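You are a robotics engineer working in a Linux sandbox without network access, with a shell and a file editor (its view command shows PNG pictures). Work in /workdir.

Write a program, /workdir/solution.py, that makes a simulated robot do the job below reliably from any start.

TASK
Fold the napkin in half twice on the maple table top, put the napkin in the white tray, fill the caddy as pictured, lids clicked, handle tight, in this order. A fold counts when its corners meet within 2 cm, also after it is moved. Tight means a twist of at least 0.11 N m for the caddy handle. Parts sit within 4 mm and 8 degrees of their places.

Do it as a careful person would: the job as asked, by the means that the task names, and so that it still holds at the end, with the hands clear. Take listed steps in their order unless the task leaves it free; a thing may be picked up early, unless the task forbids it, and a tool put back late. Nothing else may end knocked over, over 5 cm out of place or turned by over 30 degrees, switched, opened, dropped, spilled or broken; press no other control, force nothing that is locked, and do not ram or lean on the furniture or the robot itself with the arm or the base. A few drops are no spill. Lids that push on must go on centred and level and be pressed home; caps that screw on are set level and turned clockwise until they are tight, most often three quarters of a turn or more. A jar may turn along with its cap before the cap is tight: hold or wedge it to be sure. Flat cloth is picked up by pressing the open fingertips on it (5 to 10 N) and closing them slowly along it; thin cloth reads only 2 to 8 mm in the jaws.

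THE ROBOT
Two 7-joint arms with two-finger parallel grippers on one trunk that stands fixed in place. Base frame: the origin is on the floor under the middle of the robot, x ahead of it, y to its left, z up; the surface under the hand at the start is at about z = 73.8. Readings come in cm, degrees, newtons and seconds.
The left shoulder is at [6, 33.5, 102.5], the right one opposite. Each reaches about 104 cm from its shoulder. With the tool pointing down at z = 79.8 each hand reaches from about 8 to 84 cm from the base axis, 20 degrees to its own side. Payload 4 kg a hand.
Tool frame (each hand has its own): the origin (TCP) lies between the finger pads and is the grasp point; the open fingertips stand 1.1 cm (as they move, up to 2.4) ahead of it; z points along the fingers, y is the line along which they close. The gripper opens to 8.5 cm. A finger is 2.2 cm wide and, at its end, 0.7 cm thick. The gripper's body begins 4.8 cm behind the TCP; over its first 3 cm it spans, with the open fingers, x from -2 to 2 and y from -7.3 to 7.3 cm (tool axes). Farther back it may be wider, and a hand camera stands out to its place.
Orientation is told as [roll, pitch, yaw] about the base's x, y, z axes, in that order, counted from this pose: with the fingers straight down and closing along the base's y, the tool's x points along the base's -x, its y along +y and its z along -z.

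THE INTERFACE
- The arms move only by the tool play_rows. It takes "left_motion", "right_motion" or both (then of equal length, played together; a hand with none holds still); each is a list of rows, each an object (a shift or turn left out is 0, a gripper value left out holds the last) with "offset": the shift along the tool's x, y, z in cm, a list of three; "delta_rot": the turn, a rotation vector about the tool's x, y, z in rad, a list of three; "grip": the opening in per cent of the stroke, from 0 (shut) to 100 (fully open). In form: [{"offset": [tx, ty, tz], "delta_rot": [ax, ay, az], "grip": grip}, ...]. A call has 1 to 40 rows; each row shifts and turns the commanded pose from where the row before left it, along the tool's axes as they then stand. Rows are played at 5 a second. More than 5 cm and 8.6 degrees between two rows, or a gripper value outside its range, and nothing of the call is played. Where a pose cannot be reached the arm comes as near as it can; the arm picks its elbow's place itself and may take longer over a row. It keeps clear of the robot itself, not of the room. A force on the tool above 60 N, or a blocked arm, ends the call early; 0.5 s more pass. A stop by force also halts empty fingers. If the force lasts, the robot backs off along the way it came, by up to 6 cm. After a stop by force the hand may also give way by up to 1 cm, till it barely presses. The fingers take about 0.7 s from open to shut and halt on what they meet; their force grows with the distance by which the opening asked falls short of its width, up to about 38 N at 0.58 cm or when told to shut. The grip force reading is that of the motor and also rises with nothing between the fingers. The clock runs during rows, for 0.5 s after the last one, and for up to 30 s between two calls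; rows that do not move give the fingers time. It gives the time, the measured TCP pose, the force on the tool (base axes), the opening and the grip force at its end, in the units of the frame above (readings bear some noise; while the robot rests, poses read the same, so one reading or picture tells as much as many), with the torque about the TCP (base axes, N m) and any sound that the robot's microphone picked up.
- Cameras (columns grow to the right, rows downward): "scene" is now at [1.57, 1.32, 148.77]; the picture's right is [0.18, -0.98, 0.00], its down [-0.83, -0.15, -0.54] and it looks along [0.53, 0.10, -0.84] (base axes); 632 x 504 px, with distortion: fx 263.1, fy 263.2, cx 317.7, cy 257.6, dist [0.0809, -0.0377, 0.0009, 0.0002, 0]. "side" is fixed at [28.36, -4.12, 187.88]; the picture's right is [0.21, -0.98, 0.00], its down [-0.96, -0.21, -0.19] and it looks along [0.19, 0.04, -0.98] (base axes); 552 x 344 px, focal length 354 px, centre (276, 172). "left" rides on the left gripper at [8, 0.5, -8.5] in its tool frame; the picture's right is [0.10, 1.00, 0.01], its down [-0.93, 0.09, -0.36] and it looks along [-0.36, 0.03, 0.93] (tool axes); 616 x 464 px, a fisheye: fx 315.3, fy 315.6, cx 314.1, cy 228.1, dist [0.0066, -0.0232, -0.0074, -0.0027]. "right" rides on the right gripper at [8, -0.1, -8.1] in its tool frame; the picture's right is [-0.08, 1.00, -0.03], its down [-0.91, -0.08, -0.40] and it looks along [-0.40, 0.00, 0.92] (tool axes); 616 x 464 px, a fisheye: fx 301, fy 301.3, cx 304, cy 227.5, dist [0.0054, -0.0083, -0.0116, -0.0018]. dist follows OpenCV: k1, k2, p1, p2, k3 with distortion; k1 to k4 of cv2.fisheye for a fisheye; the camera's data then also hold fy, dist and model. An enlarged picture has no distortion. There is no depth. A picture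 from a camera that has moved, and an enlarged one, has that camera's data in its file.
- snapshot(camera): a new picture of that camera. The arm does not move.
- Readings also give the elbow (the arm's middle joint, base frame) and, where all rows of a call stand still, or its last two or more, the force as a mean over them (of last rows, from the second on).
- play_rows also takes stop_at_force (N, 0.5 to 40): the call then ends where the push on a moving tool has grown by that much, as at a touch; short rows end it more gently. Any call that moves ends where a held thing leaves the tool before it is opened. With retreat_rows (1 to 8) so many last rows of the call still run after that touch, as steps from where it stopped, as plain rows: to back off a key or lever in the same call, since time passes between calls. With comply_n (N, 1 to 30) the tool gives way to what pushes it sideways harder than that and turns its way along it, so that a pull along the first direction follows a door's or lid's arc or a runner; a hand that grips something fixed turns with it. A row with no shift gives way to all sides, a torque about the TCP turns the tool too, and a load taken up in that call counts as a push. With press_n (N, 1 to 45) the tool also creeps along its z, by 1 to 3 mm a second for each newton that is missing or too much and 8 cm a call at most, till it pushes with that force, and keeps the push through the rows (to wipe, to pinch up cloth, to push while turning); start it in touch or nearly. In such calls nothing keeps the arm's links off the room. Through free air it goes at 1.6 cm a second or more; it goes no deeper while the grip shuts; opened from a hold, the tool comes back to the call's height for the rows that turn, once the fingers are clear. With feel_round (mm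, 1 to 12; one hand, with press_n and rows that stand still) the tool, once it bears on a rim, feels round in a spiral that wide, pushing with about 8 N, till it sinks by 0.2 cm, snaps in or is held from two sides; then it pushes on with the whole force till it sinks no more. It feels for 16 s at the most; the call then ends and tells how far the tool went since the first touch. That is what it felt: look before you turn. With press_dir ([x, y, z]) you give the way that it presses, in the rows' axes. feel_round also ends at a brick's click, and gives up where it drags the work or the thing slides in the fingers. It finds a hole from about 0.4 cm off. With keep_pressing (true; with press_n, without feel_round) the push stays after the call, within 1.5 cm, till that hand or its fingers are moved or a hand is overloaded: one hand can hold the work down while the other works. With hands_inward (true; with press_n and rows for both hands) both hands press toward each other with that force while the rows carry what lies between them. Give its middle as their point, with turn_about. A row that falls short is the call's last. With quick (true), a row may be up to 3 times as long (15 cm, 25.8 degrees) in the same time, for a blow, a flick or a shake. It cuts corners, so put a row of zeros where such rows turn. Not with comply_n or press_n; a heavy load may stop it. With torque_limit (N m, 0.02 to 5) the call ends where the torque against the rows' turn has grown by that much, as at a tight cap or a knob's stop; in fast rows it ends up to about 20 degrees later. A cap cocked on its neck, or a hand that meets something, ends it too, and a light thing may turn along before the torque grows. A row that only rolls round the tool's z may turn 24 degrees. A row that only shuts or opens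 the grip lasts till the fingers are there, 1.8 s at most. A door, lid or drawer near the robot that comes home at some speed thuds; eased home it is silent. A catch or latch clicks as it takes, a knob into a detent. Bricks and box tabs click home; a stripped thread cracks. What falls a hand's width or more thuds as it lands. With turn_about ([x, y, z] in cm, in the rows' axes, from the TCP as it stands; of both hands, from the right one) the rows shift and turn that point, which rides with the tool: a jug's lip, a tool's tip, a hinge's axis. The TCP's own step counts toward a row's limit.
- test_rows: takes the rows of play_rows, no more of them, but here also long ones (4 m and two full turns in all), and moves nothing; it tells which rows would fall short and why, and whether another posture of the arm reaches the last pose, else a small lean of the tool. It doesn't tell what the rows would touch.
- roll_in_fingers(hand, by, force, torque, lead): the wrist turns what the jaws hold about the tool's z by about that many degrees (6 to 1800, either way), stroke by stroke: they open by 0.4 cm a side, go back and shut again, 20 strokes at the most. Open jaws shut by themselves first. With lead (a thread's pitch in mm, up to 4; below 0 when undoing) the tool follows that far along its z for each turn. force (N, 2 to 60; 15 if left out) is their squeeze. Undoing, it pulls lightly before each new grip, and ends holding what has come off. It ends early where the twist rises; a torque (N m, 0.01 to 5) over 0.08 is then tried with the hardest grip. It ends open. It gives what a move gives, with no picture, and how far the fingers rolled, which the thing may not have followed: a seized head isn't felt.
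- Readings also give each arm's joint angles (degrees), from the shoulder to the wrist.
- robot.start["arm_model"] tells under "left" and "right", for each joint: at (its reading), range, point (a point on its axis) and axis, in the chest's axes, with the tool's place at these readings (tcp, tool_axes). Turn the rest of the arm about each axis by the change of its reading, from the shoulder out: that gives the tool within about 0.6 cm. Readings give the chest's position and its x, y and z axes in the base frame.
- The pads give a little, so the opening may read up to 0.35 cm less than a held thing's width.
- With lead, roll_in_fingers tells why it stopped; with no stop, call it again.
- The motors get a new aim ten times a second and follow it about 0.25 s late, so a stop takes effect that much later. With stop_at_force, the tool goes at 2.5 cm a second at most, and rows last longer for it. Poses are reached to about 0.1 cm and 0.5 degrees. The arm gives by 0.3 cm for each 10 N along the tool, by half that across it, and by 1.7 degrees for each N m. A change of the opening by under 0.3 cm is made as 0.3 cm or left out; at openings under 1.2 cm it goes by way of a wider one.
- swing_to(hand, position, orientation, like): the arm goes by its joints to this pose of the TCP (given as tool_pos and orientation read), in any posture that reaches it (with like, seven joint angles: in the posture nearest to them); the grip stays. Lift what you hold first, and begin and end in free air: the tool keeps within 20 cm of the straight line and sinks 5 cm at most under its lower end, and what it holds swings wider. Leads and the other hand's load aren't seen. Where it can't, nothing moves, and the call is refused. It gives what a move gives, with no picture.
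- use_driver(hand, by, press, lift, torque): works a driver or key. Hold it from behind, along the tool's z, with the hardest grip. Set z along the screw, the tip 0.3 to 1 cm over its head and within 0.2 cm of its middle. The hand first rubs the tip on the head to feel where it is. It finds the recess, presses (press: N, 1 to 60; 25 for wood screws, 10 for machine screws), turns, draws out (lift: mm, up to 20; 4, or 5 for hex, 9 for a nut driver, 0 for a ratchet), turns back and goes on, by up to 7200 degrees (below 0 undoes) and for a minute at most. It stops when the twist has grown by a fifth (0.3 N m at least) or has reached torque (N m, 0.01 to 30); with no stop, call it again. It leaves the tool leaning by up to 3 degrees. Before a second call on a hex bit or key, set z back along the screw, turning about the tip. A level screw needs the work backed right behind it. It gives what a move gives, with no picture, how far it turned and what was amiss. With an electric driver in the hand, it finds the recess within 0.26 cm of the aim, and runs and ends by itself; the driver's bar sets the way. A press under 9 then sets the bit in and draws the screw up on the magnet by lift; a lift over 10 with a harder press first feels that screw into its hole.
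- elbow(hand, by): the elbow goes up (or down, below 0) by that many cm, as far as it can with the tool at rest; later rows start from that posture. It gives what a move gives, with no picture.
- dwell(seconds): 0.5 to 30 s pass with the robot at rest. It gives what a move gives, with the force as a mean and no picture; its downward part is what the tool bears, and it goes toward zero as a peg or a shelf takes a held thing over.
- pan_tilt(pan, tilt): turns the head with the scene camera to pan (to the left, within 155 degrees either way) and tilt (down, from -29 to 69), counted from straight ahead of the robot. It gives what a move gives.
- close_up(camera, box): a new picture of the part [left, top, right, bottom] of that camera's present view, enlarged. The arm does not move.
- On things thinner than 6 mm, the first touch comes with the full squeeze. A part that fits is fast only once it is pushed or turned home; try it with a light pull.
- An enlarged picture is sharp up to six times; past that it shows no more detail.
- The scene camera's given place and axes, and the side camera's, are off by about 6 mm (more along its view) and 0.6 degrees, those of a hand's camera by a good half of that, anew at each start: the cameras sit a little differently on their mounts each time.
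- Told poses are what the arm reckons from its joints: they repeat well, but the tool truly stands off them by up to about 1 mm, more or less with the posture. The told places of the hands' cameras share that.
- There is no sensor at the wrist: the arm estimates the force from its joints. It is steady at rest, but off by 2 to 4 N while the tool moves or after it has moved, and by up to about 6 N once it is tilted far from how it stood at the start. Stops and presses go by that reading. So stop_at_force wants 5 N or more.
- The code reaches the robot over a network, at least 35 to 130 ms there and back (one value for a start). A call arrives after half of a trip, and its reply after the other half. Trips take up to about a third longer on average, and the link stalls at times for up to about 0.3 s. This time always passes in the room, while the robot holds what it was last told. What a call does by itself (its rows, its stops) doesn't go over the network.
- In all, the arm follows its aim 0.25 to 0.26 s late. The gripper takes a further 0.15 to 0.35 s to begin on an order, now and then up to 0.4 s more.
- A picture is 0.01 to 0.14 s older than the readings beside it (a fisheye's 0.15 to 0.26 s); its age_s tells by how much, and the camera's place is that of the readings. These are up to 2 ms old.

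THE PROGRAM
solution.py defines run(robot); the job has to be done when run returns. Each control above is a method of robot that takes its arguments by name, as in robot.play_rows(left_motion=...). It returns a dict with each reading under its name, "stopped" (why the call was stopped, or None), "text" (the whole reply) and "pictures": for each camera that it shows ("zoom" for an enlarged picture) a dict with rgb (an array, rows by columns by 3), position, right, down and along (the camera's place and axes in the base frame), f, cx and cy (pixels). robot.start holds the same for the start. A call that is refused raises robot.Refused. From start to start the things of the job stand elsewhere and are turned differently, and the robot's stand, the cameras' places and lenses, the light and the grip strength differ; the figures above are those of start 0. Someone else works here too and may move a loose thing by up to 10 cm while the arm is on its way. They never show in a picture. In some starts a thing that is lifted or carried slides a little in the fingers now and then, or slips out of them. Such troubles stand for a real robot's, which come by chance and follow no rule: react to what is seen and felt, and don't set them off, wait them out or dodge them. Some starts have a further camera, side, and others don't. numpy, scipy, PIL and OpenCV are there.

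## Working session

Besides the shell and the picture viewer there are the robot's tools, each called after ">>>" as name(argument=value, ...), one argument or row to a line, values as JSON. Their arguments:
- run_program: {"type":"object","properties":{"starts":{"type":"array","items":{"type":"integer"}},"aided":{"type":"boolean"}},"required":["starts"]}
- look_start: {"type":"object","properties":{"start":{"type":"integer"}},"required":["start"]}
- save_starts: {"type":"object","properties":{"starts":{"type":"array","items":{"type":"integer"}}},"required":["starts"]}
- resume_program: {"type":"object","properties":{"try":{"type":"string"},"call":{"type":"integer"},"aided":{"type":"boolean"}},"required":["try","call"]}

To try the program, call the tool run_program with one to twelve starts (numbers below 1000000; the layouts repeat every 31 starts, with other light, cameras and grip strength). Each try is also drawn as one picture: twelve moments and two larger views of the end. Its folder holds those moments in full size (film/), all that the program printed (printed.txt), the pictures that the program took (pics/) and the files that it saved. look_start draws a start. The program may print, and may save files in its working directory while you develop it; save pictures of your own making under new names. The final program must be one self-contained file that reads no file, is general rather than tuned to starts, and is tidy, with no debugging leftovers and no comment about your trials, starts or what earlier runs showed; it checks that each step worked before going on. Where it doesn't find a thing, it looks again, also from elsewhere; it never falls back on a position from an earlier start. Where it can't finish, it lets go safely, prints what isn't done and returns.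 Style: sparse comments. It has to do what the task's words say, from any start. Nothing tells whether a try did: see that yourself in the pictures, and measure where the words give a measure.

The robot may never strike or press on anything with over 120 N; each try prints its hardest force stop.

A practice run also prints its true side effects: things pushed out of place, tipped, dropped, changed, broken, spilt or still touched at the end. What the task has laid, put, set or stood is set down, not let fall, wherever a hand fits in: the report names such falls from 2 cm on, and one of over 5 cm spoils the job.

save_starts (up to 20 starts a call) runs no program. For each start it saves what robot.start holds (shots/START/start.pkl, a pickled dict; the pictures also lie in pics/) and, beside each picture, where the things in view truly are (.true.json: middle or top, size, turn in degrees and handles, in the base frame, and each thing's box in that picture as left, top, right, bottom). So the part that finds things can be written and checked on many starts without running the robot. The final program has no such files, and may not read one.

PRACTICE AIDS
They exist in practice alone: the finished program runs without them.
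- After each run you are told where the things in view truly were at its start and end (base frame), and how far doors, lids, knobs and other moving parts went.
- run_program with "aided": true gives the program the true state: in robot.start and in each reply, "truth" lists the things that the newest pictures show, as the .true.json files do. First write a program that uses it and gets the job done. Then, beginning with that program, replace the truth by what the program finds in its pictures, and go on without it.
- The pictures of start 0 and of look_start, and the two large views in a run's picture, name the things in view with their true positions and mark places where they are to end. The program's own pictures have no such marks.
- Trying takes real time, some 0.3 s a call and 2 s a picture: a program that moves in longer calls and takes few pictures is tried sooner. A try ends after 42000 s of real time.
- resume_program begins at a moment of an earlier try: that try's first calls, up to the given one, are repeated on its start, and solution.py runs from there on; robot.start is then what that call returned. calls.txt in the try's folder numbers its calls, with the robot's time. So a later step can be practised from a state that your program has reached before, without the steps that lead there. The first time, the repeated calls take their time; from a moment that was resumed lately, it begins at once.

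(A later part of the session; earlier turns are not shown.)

```bash
cd /workdir && ls && wc -l src/*.py && grep -n "^class \|    def \|^def " src/i_napkin.py && cat dev/t9.py && cat dev/queue.json
```

```text
__pycache__
dev
pics
runs
shots
solution.py
src
src_v10
src_v11
src_v12
src_v13
src_v14
src_v6
src_v7
src_v8
src_v9
start0
   184 src/a_geom.py
   198 src/b_robot.py
   163 src/c_sight.py
   256 src/d_find.py
   372 src/e_site.py
   290 src/f_parts.py
   201 src/g_caddy.py
   145 src/h_cloth.py
   956 src/i_napkin.py
    29 src/j_main.py
  2794 total
16:class Missed(Trouble):
20:class Slipped(Trouble):
24:def hand_room(first, second, gaps=(0, 0)):
31:def crowding(arms, options, gaps, apart=15):
39:def holds_cloth(arm):
43:def closing_rows(arm, pinch):
53:def extend(tracks, goals, speed):
60:class Draper:
67:    def __init__(self, site):
72:    def pinch_stances(self, arm, pinch, spins, goal):
82:    def plan(self, pinches, goal, spin=0.):
96:    def pleat(self, plan):
109:    def pinch(self, plan, facing=None):
113:    def hold(self, plan, facing=None):
126:    def take_station(self, arms, facing):
132:    def check_hold(self):
139:    def pose(self, arm, station):
151:    def carry(self, *changes, speed=2.5):
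165:    def keep_apart(self, tracks):
173:    def follow(self, tracks):
189:    def stretch(self, most):
206:    def shake(self):
213:    def hang(self, side, length, depth=-5):
230:    def drag_in(self, side, depth, height=4.5):
238:    def drop_hem(self):
246:    def let_go(self, arms, ahead=0.):
257:    def lay_down(self):
263:    def slide(self, middle, spread, stops):
285:class Overhang:
291:    def __init__(self, draper, arm, corner, facing):
296:    def stance(self):
314:    def run_up(pos, R):
317:    def footprint(self):
320:    def cost(self):
324:    def claims(self):
330:    def reach_beneath(self, pos, R):
342:    def take(self):
365:    def release(self, arms):
374:class Turner(Overhang):
380:    def side_hems(self):
384:    def cost(self):
392:    def claims(self):
395:    def crease_hold(self):
399:    def carry(self, goals):
420:    def turn_over(self, target):
437:class Tower(Overhang):
446:    def bends(self, first, last, way_in):
461:    def outlines(self, poses):
466:    def snags(self, poses):
474:    def landing(self, grip, pose):
486:    def track(self):
497:    def cost(self):
500:    def claims(self):
503:    def tow(self):
520:    def pursue(self, spots, yaws, pitches, raised):
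538:class Folder:
541:    def __init__(self, picker):
548:    def lane(self):
558:    def intrusion(self, name, spots, claims):
565:    def strays(self, claims):
569:    def claim_room(self):
576:    def put_aside(self, name):
577:        def wanted(spots):
583:    def effort(self, name):
589:    def clear_lane(self):
606:    def is_free(self, spots):
611:    def tips(self):
623:    def hem_holds(self):
629:    def corner_hold(self, corner, edge, slant=0):
636:    def ply_holds(self):
642:    def holds(self, arm):
663:    def plan(self, left, right):
666:    def take_corner(self):
692:    def take_hem(self):
706:    def draw_in(self, side, depth, height):
718:    def trail(self, first, last):
728:    def drape(self, widest, depth):
745:    def shift_aside(self):
750:        def covers(sides):
758:    def open_hem(self):
764:    def free_one_hand(self):
772:    def hand_over(self):
790:    def free_length(self):
797:    def place_for(self, kind, draper, surcharge=lambda place: 0):
807:    def packet(self):
819:    def fold_once(self, length):
838:    def slide_strip(self, hem):
850:    def fold_again(self, strip):
864:    def into_tray(self, square):
884:    def look(self):
898:    def glance(self):
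902:    def start_over(self):
917:    def is_hanging(self):
921:    def put_down(self):
935:    def is_done(self):
938:    def fold_away(self):
# second fold from a resumed moment
TAGS={21:('122_start21',11),27:('122_start27',16),28:('122_start28',14),20:('122_start20',20)}
@guarded
def run(bot):
    params(lean=Turner.LEAN,short=Turner.SHORT,arch=ARCH[:],tow=0,cap=260)
    site,F=resumed(bot,*TAGS[SPY.k]); F.look()
    Turner.LEAN,Turner.SHORT=P['lean'],P['short']; ARCH[:]=P['arch']
    rel=Turner.release
    def release(self,arms):
        keep(bot.look(self.arm.name)); rel(self,arms)
    Turner.release=release
    fo=Draper.follow
    def follow(self,tracks):
        n=len(tracks[bot.left]); cuts=[0,n//2,int(n*.7),int(n*.85),n-1]
        for a,b in zip(cuts,cuts[1:]):
            fo(self,{arm:t[a:b+1] for arm,t in tracks.items()}); corners(site,'way')
    Draper.follow=follow
    for _ in range(5):
        try: F.fold_again(site.cloth.packet(site.table.yaw))
        except Trouble as t: log('TROUBLE',t)
        F.look()
        if F.folds==2: break
    keep(bot.zoom('scene',at(site.cloth.spots.mean(0),site.table.z),11))
    if P['tow']:
        F.fold_away(); keep(bot.zoom('scene',at(site.tray.xy,site.table.z),15))
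[]
```

```bash
cd /workdir && sed -n 1,440p src/i_napkin.py
```

```text
FREE_LENGTH, WHOLE_HEM = 26.6, 30.6
BACK_ARCH = [(18, 8.5), (13, 10.7), (10, 10.7), (7, 9.3), (3.5, 6.5), (0.3, 2.8), (0.3, 0.6), (-0.8, 0.6)]
SCOOP_GAP, STRIP_WIDTH, TRAIL_TURN = 6., 15.7, 85.
RUB = [(0, 0, 1.2), (0.4, 0, 1.8), (-0.4, -0.1, 2.3), (0.4, -0.2, 2.7), (-0.3, -0.1, 2.9), (0, 0.1, 2.9)]
ARCH = [(0.02, 4), (0.08, 7.3), (0.17, 10), (0.29, 11.8), (0.42, 12.5), (0.55, 12), (0.68, 9), (0.8, 5.8), (0.91, 3), (1, 1.4)]

Pinch = collections.namedtuple('Pinch', 'xy closing gap force anchored')
Hold = collections.namedtuple('Hold', 'worth pinch inward side', defaults=[0])
Takeup = collections.namedtuple('Takeup', 'cost pinches stances')
Track = collections.namedtuple('Track', 'cost poses lag')
Station = collections.namedtuple('Station', 'xy height yaw span pitch tilt')


class Missed(Trouble):
    """A pinch came up empty."""


class Slipped(Trouble):
    """A hand lost the cloth."""


def hand_room(first, second, gaps=(0, 0)):
    """The room between the two hands for each pairing of their poses."""
    a, b = (np.array([pos + hand_balls(gap)[:, :3] @ R.T for *_, pos, R in poses]) for poses, gap in zip((first, second), gaps))
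    radii = hand_balls(0)[:, 3]
    return (np.linalg.norm(a[:, None, :, None] - b[None, :, None], axis=-1) - radii - radii[:, None]).min((2, 3))


def crowding(arms, options, gaps, apart=15):
    """A cost for each pairing of the two arms' stances, for hands or forearms that come too near each other."""
    a, b = (np.array([np.linspace(arm.shoulder, pos - WRIST * R[:, 2], 16) for _, pos, R in stances])
            for arm, stances in zip(arms, options))
    forearms = np.linalg.norm(a[:, None, :, None] - b[None, :, None], axis=-1).min((2, 3))
    return 30 * np.maximum(0, 3 - hand_room(*options, gaps)) + 12 * np.maximum(0, apart - forearms)


def holds_cloth(arm):
    return 0.08 <= arm.gap < 2.5


def closing_rows(arm, pinch):
    """Rows that close the fingers slowly; an anchored pinch leaves the finger on its closing side in place."""
    count = max(1, int(arm.gap / 0.5))
    step = arm.axes.T @ at(way(pinch.closing), 0) * pinch.anchored * arm.gap / 2 / count
    gaps = np.linspace(min(arm.gap, STROKE), 0, count + 1)[1:]
    rows = [{'grip': 100 * gap / STROKE, 'offset': (step * bool(i) + [0.01 * (-1) ** i, 0, 0]).tolist()}
            for i, gap in enumerate([*gaps, 0.])]
    return [{}, *rows, {'grip': 0}]


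def extend(tracks, goals, speed):
    """Add equally many poses to each arm's track, up to its goal."""
    count = max(len(arm.path(*goal, tracks[arm][-1], speed)) for arm, goal in goals.items())
    for arm, goal in goals.items():
        tracks[arm] += arm.path(*goal, tracks[arm][-1], rows=count)


class Draper:
    """Pinches the cloth with one hand or both, carries it and lays it down.

    A station gives the point between the hands, the way they face, their distance, their forward lean
    and how much higher the left one is.
    """

    def __init__(self, site):
        self.site, self.bot = site, site.bot
        self.held, self.grips, self.steady, self.blocked_at = {}, {}, [], []
        self.station = None

    def pinch_stances(self, arm, pinch, spins, goal):
        site = self.site
        yaws, leans = tilted([pinch.closing + 90, pinch.closing - 90], range(-50, 51, 5))
        points = at(pinch.xy, site.table.z) + np.outer(1.1 * np.abs(tool(yaws, leans)[:, 2, 0]), UP)
        stances = []
        for cost, pos, R in site.stances(arm, points, tip_reach(pinch.gap), yaws, leans, pinch.gap, ['napkin']):
            roll = np.abs(arm.roll_of(pos, R) + spins - wrap(arm.bearing(goal) - arm.bearing(pos, R))).max()
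            stances.append(Stance(cost + 3 * max(0, roll - 135) + 2 * max(0, norm(goal - arm.shoulder[:2]) - 55), pos, R))
        return stances

    def plan(self, pinches, goal, spin=0.):
        """The best stances for these hands' pinches. Two hands are to end side by side at the goal, one turned by spin."""
        arms, turns = self.bot.arms, np.array([-45, TRAIL_TURN])
        if all(arm in pinches or arm in self.held for arm in arms):
            left, right = (pinches[arm].xy if arm in pinches else arm.tip[:2] for arm in arms)
            spin, turns = wrap(self.site.table.yaw + 90 - heading(left - right)), np.zeros(1)
        options = [self.pinch_stances(arm, pinches[arm], spin - arm.side * turns, goal) if arm in pinches
                   else [Stance(0, arm.pos, arm.axes)] for arm in arms]
        costs = np.add.outer(*([stance.cost for stance in stances] for stances in options))
        costs += crowding(arms, options, [pinches.get(arm, arm).gap for arm in arms])
        best = np.unravel_index(costs.argmin(), costs.shape)
        return Takeup(costs.min() + 2 * max(0, abs(spin) - 95) * (len(pinches) + len(self.held) - 1), pinches,
                      {arm: stances[i] for arm, stances, i in zip(arms, options, best) if arm in pinches})

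    def pleat(self, plan):
        """Press the fingertips on the cloth and close them slowly."""
        site = self.site
        for arm, (_, pos, R) in plan.stances.items():
            aside = 3 * arm.side * site.table.leftward * (len(plan.stances) - 1)
            site.travel(arm, arm.within_reach(pos + at(aside, 9), R), R, plan.pinches[arm].gap)
        for height in (6, 0.5):
            self.bot.move_both({arm: (pos + height * UP, R) for arm, (_, pos, R) in plan.stances.items()}, speed=1.5)
        force = max(pinch.force for pinch in plan.pinches.values())
        for _ in range(5):
            if not self.bot.play({arm: closing_rows(arm, pinch) for arm, pinch in plan.pinches.items()}, press_n=force):
                break

    def pinch(self, plan, facing=None):
        self.pleat(plan)
        self.hold(plan, facing)

    def hold(self, plan, facing=None):
        log('pinched', round(plan.cost), [(arm.name, self.site.table.local(p.xy).round(1).tolist(), arm.gap) for arm, p in plan.pinches.items()])  # DEV
        if not all(holds_cloth(arm) for arm in plan.stances):
            self.let_go(plan.stances)
            raise Missed('the fingers did not catch the napkin')
        self.steady = list(self.held)
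        self.take_station([*self.held, *plan.stances], facing)
        is_hem = np.hypot(self.station.span, self.station.tilt) < NAPKIN + 2
        self.held = {arm: turn(UP, 45 * arm.side * is_hem) @ self.grips[arm] for arm in self.steady}
        for arm in plan.stances:
            self.held[arm] = turn(UP, -self.station.yaw) @ arm.axes
            self.grips[arm] = turn(UP, -(self.station.yaw + 45 * arm.side if facing is None else facing)) @ arm.axes

    def take_station(self, arms, facing):
        tips = np.array([arm.tip for arm in self.bot.arms if arm in arms]) - self.site.table.z * UP
        middle, across = tips.mean(0), tips[0] - tips[-1]
        yaw = heading(across) - 90 if len(tips) == 2 else facing
        self.station = Station(middle[:2], middle[2], yaw, norm(across[:2]), 0., across[2])

    def check_hold(self):
        empty = [arm for arm in self.held if not holds_cloth(arm)]
        if empty:
            log('slipped', [arm.name for arm in empty])  # DEV
            self.let_go(empty)
            raise Slipped('the napkin slipped out of the fingers')

    def pose(self, arm, station):
        site = self.site
        xy = station.xy + arm.side * station.span / 2 * way(station.yaw + 90)
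        posts = site.posts(['napkin'])
        below = posts[np.linalg.norm(posts[:, :2] - xy, axis=1) < posts[:, 2] + 1.8, 3]
        height = max([station.height + arm.side * station.tilt / 2, *below + 1.2])
        yaw = site.table.yaw if arm in self.steady else station.yaw
        pitches, banks = (np.ravel(v) for v in np.meshgrid(range(-60, 62, 2), range(-40, 41, 5) if len(self.held) == 1 else 0))
        swings = Rotation.from_euler('xyz', np.c_[banks, -pitches, np.full(len(banks), yaw)], degrees=True).as_matrix()
        stances = site.stances(arm, at(xy, site.level(height)), tip_reach(0), *yaw_and_lean(swings @ self.held[arm]), 0, ['napkin'])
        return stances[np.argmin([s.cost for s in stances] + 1.5 * np.abs(pitches - station.pitch) + 2.5 * np.abs(banks))][1:]

    def carry(self, *changes, speed=2.5):
        """Pass through stations, each given by what differs from the one before."""
        poses = {arm: [(arm.pos, arm.axes)] for arm in self.held}
        for change in changes:
            start, end = self.station, self.station._replace(**change)
            end = end._replace(yaw=start.yaw + wrap(end.yaw - start.yaw))
            legs = int(abs(end.yaw - start.yaw) / 15) + 1
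            for share in np.arange(1, legs + 1) / legs:
                self.station = Station(*(a + share * (b - a) for a, b in zip(start, end)))
                extend(poses, {arm: self.pose(arm, self.station) for arm in self.held}, speed)
        if len(poses) == 2:
            self.keep_apart(poses)
        self.follow(poses)

    def keep_apart(self, tracks):
        """If the hands would meet on their way, the one that has held the cloth longer lets go."""
        room = np.diag(hand_room(*tracks.values()))
        if room.min() < min(1, room[0] - 0.5):
            log('hands would meet', room.round(1))  # DEV
            self.let_go(list(tracks)[:1])
            raise Slipped('the hands hold the napkin too close together')

    def follow(self, tracks):
        """Cloth that settles in the fingers can stop a move; it then goes on from where it is."""
        for _ in range(4):
            stopped = self.bot.play({arm: arm.rows(track[1:]) for arm, track in tracks.items()})
            self.check_hold()
            if not stopped or 'blocked' in stopped:
                break
            done = np.argmin(sum(np.array([norm(pos - arm.pos) for pos, _ in track]) for arm, track in tracks.items()))
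            rest, tracks = tracks, {arm: [(arm.pos, arm.axes)] for arm in tracks}
            extend(tracks, {arm: track[done] for arm, track in rest.items()}, 2)
            tracks = {arm: track + rest[arm][done + 1:] for arm, track in tracks.items()}
        log('carried', [(arm.name, round(norm(arm.pos - t[-1][0]), 1), round(angle_between(arm.axes, t[-1][1]))) for arm, t in tracks.items()]) if any(norm(arm.pos - t[-1][0]) > 1.5 for arm, t in tracks.items()) else 0  # DEV
        if any(norm(arm.pos - track[-1][0]) > 5 for arm, track in tracks.items()):
            self.take_station(self.held, self.station.yaw)
            raise Trouble('the arms cannot carry the napkin that way')

    def stretch(self, most):
        """Draw the left hand away until the resting right hand feels the cloth pull."""
        left, right = self.bot.arms
        apart, rest = unit(left.tip - right.tip), right.force
        for _ in range(10):
            pull, left_over = (right.force - rest) @ apart, most - norm(left.tip - right.tip)
            if pull > 0.6 or left_over < 0.2:
                break
            if left_over > 3:
                left.shift(apart * left_over, speed=0.3, stop_at_force=5)
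            else:
                left.shift(apart * 0.3)
        log('stretched %.1f -> %.1f pull %.1f' % (self.station.span, norm(left.tip - right.tip), pull), _)  # DEV
        if pull > 2:
            left.shift(apart * (1 - pull) / 12)
        self.station = self.station._replace(xy=(left.tip + right.tip)[:2] / 2, span=norm((left.tip - right.tip)[:2]))

    def shake(self):
        """Swing the hanging cloth from side to side, which throws open its turned edges."""
        swings = 8 * np.sin(np.arange(1, 17) * np.pi / 2)
        path = np.outer([*swings, 0, 0, 0], at(self.site.table.leftward, 0))
        self.bot.play({arm: arm.rows([(arm.pos + step, arm.axes) for step in path]) for arm in self.held}, quick=True)
        self.check_hold()

    def hang(self, side, length, depth=-5):
        """Lift the cloth and let it hang down before the table's front edge.

        A single hand turns the face that it has pinched toward the robot, so that this face comes to lie uppermost again.
        """
        table, start = self.site.table, self.station
        yaw = table.yaw - TRAIL_TURN * sum(arm.side for arm in self.held)
        low = max(start.height, 4 + abs(start.tilt) / 2)
        swung = bool(self.steady) * 0.6 * wrap(table.yaw - start.yaw)
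        self.carry(dict(height=low, span=max(0, start.span - 0.3)), speed=1)
        apart = np.hypot(start.span, start.tilt)
        span = min(NAPKIN, max(self.station.span, min(24, apart - 1), apart - 4))
        near = table.spot(10, side)
        self.carry(dict(height=max(low, length / 2), yaw=start.yaw + swung, xy=0.6 * start.xy + 0.4 * near, tilt=0.7 * start.tilt, pitch=0),
                   dict(height=length, yaw=yaw, xy=near, tilt=0, span=span),
                   dict(height=length + 1, xy=table.spot(depth, side)))

    def drag_in(self, side, depth, height=4.5):
        """Draw the hanging cloth over the table's edge, which keeps its end from folding under."""
        table = self.site.table
        self.carry(dict(xy=table.spot(-5, side), height=height + 0.5))
        self.carry(dict(xy=table.spot(0, side), height=height, pitch=-10),
                   dict(xy=table.spot(6, side), height=height + 1, pitch=-25),
                   dict(xy=table.spot(depth, side), height=height, pitch=-30), speed=1.5)

    def drop_hem(self):
        """Loosen the grip, then open the outer fingers only, so that the hem falls over the table's edge."""
        bot, inward, gaps = self.bot, at(self.site.table.inward, 0), np.linspace(2, 4, 3)
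        self.held = {}
        bot.play({arm: [{'grip': 16}] for arm in bot.arms})
        bot.play({arm: arm.rows([(arm.pos - inward * (gap - 1) / 2, arm.axes) for gap in gaps], gaps) for arm in bot.arms})
        bot.move_both({arm: (arm.within_reach(arm.pos + 8 * UP, arm.axes), None) for arm in bot.arms}, speed=2)

    def let_go(self, arms, ahead=0.):
        arms = list(arms)
        self.held = {arm: axes for arm, axes in self.held.items() if arm not in arms}
        self.bot.play({arm: [{'grip': min(100, 35 + 12 * arm.gap)}, {}] for arm in arms})
        for step, speed in ((at(ahead * way(self.station.yaw if ahead else 0), 2), 1), (8 * UP, 2.5)):
            self.bot.move_both({arm: (arm.within_reach(arm.pos + step, arm.axes), None) for arm in arms}, speed=speed)
        self.site.park(*arms)
        if self.held:
            self.take_station(self.held, self.station.yaw)
        self.steady = []

    def lay_down(self):
        with contextlib.suppress(Trouble):
            self.carry(dict(height=1.5), speed=1.5)
        if self.held:
            self.let_go(self.held, ahead=2.5)

    def slide(self, middle, spread, stops):
        """Press the open fingertips on the folded cloth and slide it through these places and turns."""
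        site, options = self.site, []
        yaws, leans = tilted([spread + 90, spread - 90], range(-30, 31, 5))
        for arm in self.bot.arms:
            legs = [site.stances(arm, at(xy, site.level(0.9)), tip_reach(SCOOP_GAP), yaws + spin,
                                 leans @ turn(UP, -spin)[:2, :2], SCOOP_GAP, ['napkin']) for xy, spin in [(middle, 0), *stops]]
            for stances in zip(*legs):
                rolls = [arm.roll_of(pos, R) for _, pos, R in stances]
                options.append((sum(stance.cost for stance in stances) + 300 * (np.abs(np.diff(rolls)).max() > 180), arm, stances))
        cost, arm, ((_, pos, R), *stances) = min(options, key=lambda option: option[0])
        log('slide', arm.name, round(cost))  # DEV
        site.park(arm.other)
        site.travel(arm, arm.within_reach(pos + 5 * UP, R), R, SCOOP_GAP)
        arm.move(pos, R, speed=1)
        tracks = {arm: [(pos, R)]}
        for stance in stances:
            extend(tracks, {arm: stance[1:]}, 0.8)
        arm.play([{}] * 7 + arm.rows(tracks[arm]) + [{}] * 2, press_n=8)
        arm.move(arm.within_reach(arm.pos + 6 * UP, arm.axes), speed=1.5)


class Overhang:
    """Corners of the folded napkin that hang over the table's edge, where a hand can take them all by their faces.

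    Places on the cloth are told from these corners: along the hem that runs by the table's edge, and across it.
    """

    def __init__(self, draper, arm, corner, facing):
        self.draper, self.site, self.bot = draper, draper.site, draper.bot
        self.arm, self.corner, self.yaw = arm, corner, facing - 90 * arm.side
        self.frame = np.array([way(self.yaw), way(facing)])

    def stance(self):
        """The pose that has the lower finger beneath the corners."""
        arm, table = self.arm, self.site.table
        start = self.corner + self.BITE * self.frame[0]
        spot = start - self.frame[1] * (table.local(start)[0] + 1.8) / (self.frame[1] @ table.inward)
        splay, lean, roll = np.array(list(itertools.product(range(5, 31, 5), range(50, 76, 5), range(-20, 31, 10)))).T
        headings = table.yaw + arm.side * (splay - 90)
        yaws, leans = headings - arm.side * (90 + roll), (way(headings) * lean).T
        points = at(spot, table.z - 3.1) + arm.side * SCOOP_GAP / 2 * tool(yaws, leans)[..., 1]
        stances = self.site.stances(arm, points, tip_reach(SCOOP_GAP), yaws, leans, SCOOP_GAP, ['napkin'], way(headings).T * 58)
        starts = np.array([self.run_up(pos, R) for _, pos, R in stances])
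        room = self.site.clearance(starts, tool(yaws, leans), SCOOP_GAP, ['napkin'])
        crouch = np.array([[CROUCH - arm.stretch(p + 4 * UP, R) for p in (pos, start)] for (_, pos, R), start in zip(stances, starts)])
        costs = [stance.cost for stance in stances] + np.maximum(0, crouch) @ (80, 30)
        costs += 0.3 * (splay + np.abs(roll)) + 80 * np.maximum(0, 0.5 - room) + 20 * np.maximum(0, STAND_FRONT + 7 - starts[:, 0])
        return stances[costs.argmin()]._replace(cost=costs.min())

    @staticmethod
    def run_up(pos, R):
        return pos - at(6 * unit(R[:2, 2]), 0)

    def footprint(self):
        return self.corner + list(itertools.product(np.linspace(0, self.LENGTH, 17), range(0, 17, 2))) @ self.frame

    def cost(self):
        cramp = max(0, 2.5 - self.site.room_at(self.footprint(), ['napkin']).min())
        return self.stance().cost + 25 * cramp + 15 * sum(max(0, 5 - norm(self.corner - xy)) for xy in self.draper.blocked_at)

    def claims(self):
        """The room that the hand and the cloth need here, as balls."""
        (_, pos, R), hand = self.stance(), hand_balls(SCOOP_GAP)
        return np.vstack([np.c_[origin + hand[:, :3] @ R.T, hand[:, 3] + 1] for origin in (pos, self.run_up(pos, R))]
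                         + [(*xy, self.site.table.z, 2.) for xy in self.footprint()])

    def reach_beneath(self, pos, R):
        arm, site, before = self.arm, self.site, self.run_up(pos, R)
        poses = site.route(arm, before + 4.5 * UP, R, SCOOP_GAP)
        arm.play(arm.rows(poses[:len(poses) // 2 + 1], SCOOP_GAP))
        arm.raise_elbow()
        site.travel(arm, before + 4.5 * UP, R, SCOOP_GAP)
        arm.move(before, R, speed=2, settle=2)
        if all(arm.move(pos, R, speed=1, stop_at_force=force) for force in (10, 15, 20)) or norm(arm.pos - pos) > 0.8:
            arm.move(before, R, speed=1)
            arm.move(before + 4.5 * UP, R)
            raise Trouble('the hand met something on its way beneath the corners')

    def take(self):
        """Lift the corners on the lower finger, rubbing along the hem so that they flatten on it, and close."""
        arm, site = self.arm, self.site
        _, pos, R = self.stance()
        try:
            self.reach_beneath(pos, R)
        except Trouble:
            self.draper.blocked_at.append(self.corner)
            raise
        track = {arm: [(pos, R)]}
        for ahead, inward, up in RUB:
            extend(track, {arm: (pos + at(ahead * self.frame[0] + inward * site.table.inward, up), R)}, 0.6)
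        arm.play(arm.rows(track[arm]))
        corners(site, 'beneath')  # DEV
        gaps = np.linspace(SCOOP_GAP, 0, 9)
        poses = [(arm.pos - R @ [0, arm.side * (SCOOP_GAP - gap) / 2, tip_reach(gap) - tip_reach(SCOOP_GAP)], R) for gap in gaps]
        arm.play(arm.rows(poses, [*gaps[1:], 0]) + [{'grip': 0}])
        corners(site, 'taken %.1f,%.1f,%.1f:' % (*site.table.local(arm.tip), arm.tip[2] - site.table.z))  # DEV
        if not self.THICKNESS < arm.gap < 2.5:
            self.release([arm])
            raise Missed('the fingers did not catch all of the overhanging corners')
        arm.shift(1.2 * UP, speed=0.6)

    def release(self, arms):
        """Draw the fingers off the cloth's end, which then falls forward."""
        self.draper.held = {}
        self.bot.play({arm: [{'grip': min(100, 15 + 12 * arm.gap)}] for arm in arms})
        tracks = {arm: arm.path(arm.within_reach(arm.pos - 4 * arm.axes[:, 2], arm.axes), rows=6) for arm in arms}
        self.bot.play({arm: arm.rows(track, np.linspace(2, 4.5, 6)) for arm, track in tracks.items()})
        self.bot.move_both({arm: (arm.within_reach(arm.pos + 6 * UP, arm.axes), None) for arm in arms})


class Turner(Overhang):
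    """Turns the overhanging end of the once folded napkin over onto the other end."""

    LENGTH, THICKNESS, SKEW, OVERHANG, BITE = NAPKIN, 0.175, 9., 2.9, 2.3
    LEAN, SHORT = 50., (3.2, 2.5)

    def side_hems(self):
        """Where the side hems pass while the first fold is made."""
        return self.corner + list(itertools.product((0, NAPKIN), range(0, 31, 2))) @ np.array([self.frame[0], self.site.table.inward])

    def cost(self):
        ends = {self.arm: (NAPKIN - 3, 1), self.arm.other: (NAPKIN - 4, STRIP_WIDTH)}
        far = sum(max(0, norm(self.corner + end @ self.frame - arm.shoulder[:2]) - 66) for arm, end in ends.items())
        tight = max(0, 2 - self.site.room_at(self.side_hems(), ['napkin', 'tray', 'caddy']).min())
        pinch, goal = self.crease_hold()
        hold = min(stance.cost for stance in self.draper.pinch_stances(self.arm.other, pinch, np.zeros(1), goal))
        return super().cost() + hold + 2 * far + 40 * tight

    def claims(self):
        return np.vstack([super().claims()] + [(*xy, self.site.table.z, 2.) for xy in self.side_hems()])

    def crease_hold(self):
        pinch = Pinch(self.corner + (1.75, STRIP_WIDTH - 0.8) @ self.frame, self.yaw, 4.7, 10, True)
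        return pinch, pinch.xy + 26 * self.frame[0]

    def carry(self, goals):
        """Move both hands' fingertips over an arch to their goals, leaning back more and more."""
        site, arms = self.site, self.bot.arms
        tracks = {arm: [(arm.pos, arm.axes)] for arm in arms}
        tweaks = np.array(list(itertools.product(range(-15, 16, 5), repeat=2)))
        for share, height in ARCH:
            options, costs = [], []
            for arm in arms:
                yaw, lean = yaw_and_lean(arm.axes)
                tip = at(arm.tip[:2] + share * (goals[arm] - arm.tip[:2]), site.level(height))
                yaws = np.full(len(tweaks), yaw + min(1, 2 * share) * wrap(self.yaw + 90 - yaw, 180))
                lean = lean + share * (((-40, 15) if arm is self.arm else (-self.LEAN, 0)) @ self.frame - lean)
                leans = yaw_and_lean(tracks[arm][-1][1])[1] + tweaks
                options.append(site.stances(arm, tip, tip_reach(0), yaws, leans, 3 * share, ['napkin'], lean))
                costs.append([stance.cost for stance in options[-1]])
            costs = np.add.outer(*costs) + crowding(arms, options, (0, 0), 0)
            best = np.unravel_index(costs.argmin(), costs.shape)
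            extend(tracks, {arm: stances[i][1:] for arm, stances, i in zip(arms, options, best)}, 1.8)
        log('arc', round(costs.min()), [(self.frame @ yaw_and_lean(t[-1][1])[1]).round().tolist() for t in tracks.values()])  # DEV
        self.draper.follow(tracks)

    def turn_over(self, target):
        arm, other = self.arm, self.arm.other
        self.take()
        bites = {arm: (-self.SHORT[0], (arm.tip[:2] - self.corner) @ self.frame[1]), other: (-self.SHORT[1], STRIP_WIDTH - 0.8)}
        arm.shift(at(1.1 * self.frame[1], 0))
        try:
            pinch, goal = self.crease_hold()
            self.draper.pleat(self.draper.plan({other: pinch}, goal))
            log('pull'); self.site.look_at_cloth(self.corner + (NAPKIN / 2, 8) @ self.frame); snapshot(self.site)  # DEV
            self.draper.held = dict.fromkeys(self.bot.arms, TOOL_DOWN)
            self.draper.check_hold()
            self.carry({hand: target + bite @ self.frame for hand, bite in bites.items()})
            corners(self.site, 'over')  # DEV
        finally:
            self.release([hand for hand in self.bot.arms if hand.gap < 2.5])


class Tower(Overhang):
    """Tows the twice folded napkin by its four corners over the rim into the tray.

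    It follows like a trailer whose axle lies a little behind its middle.
```

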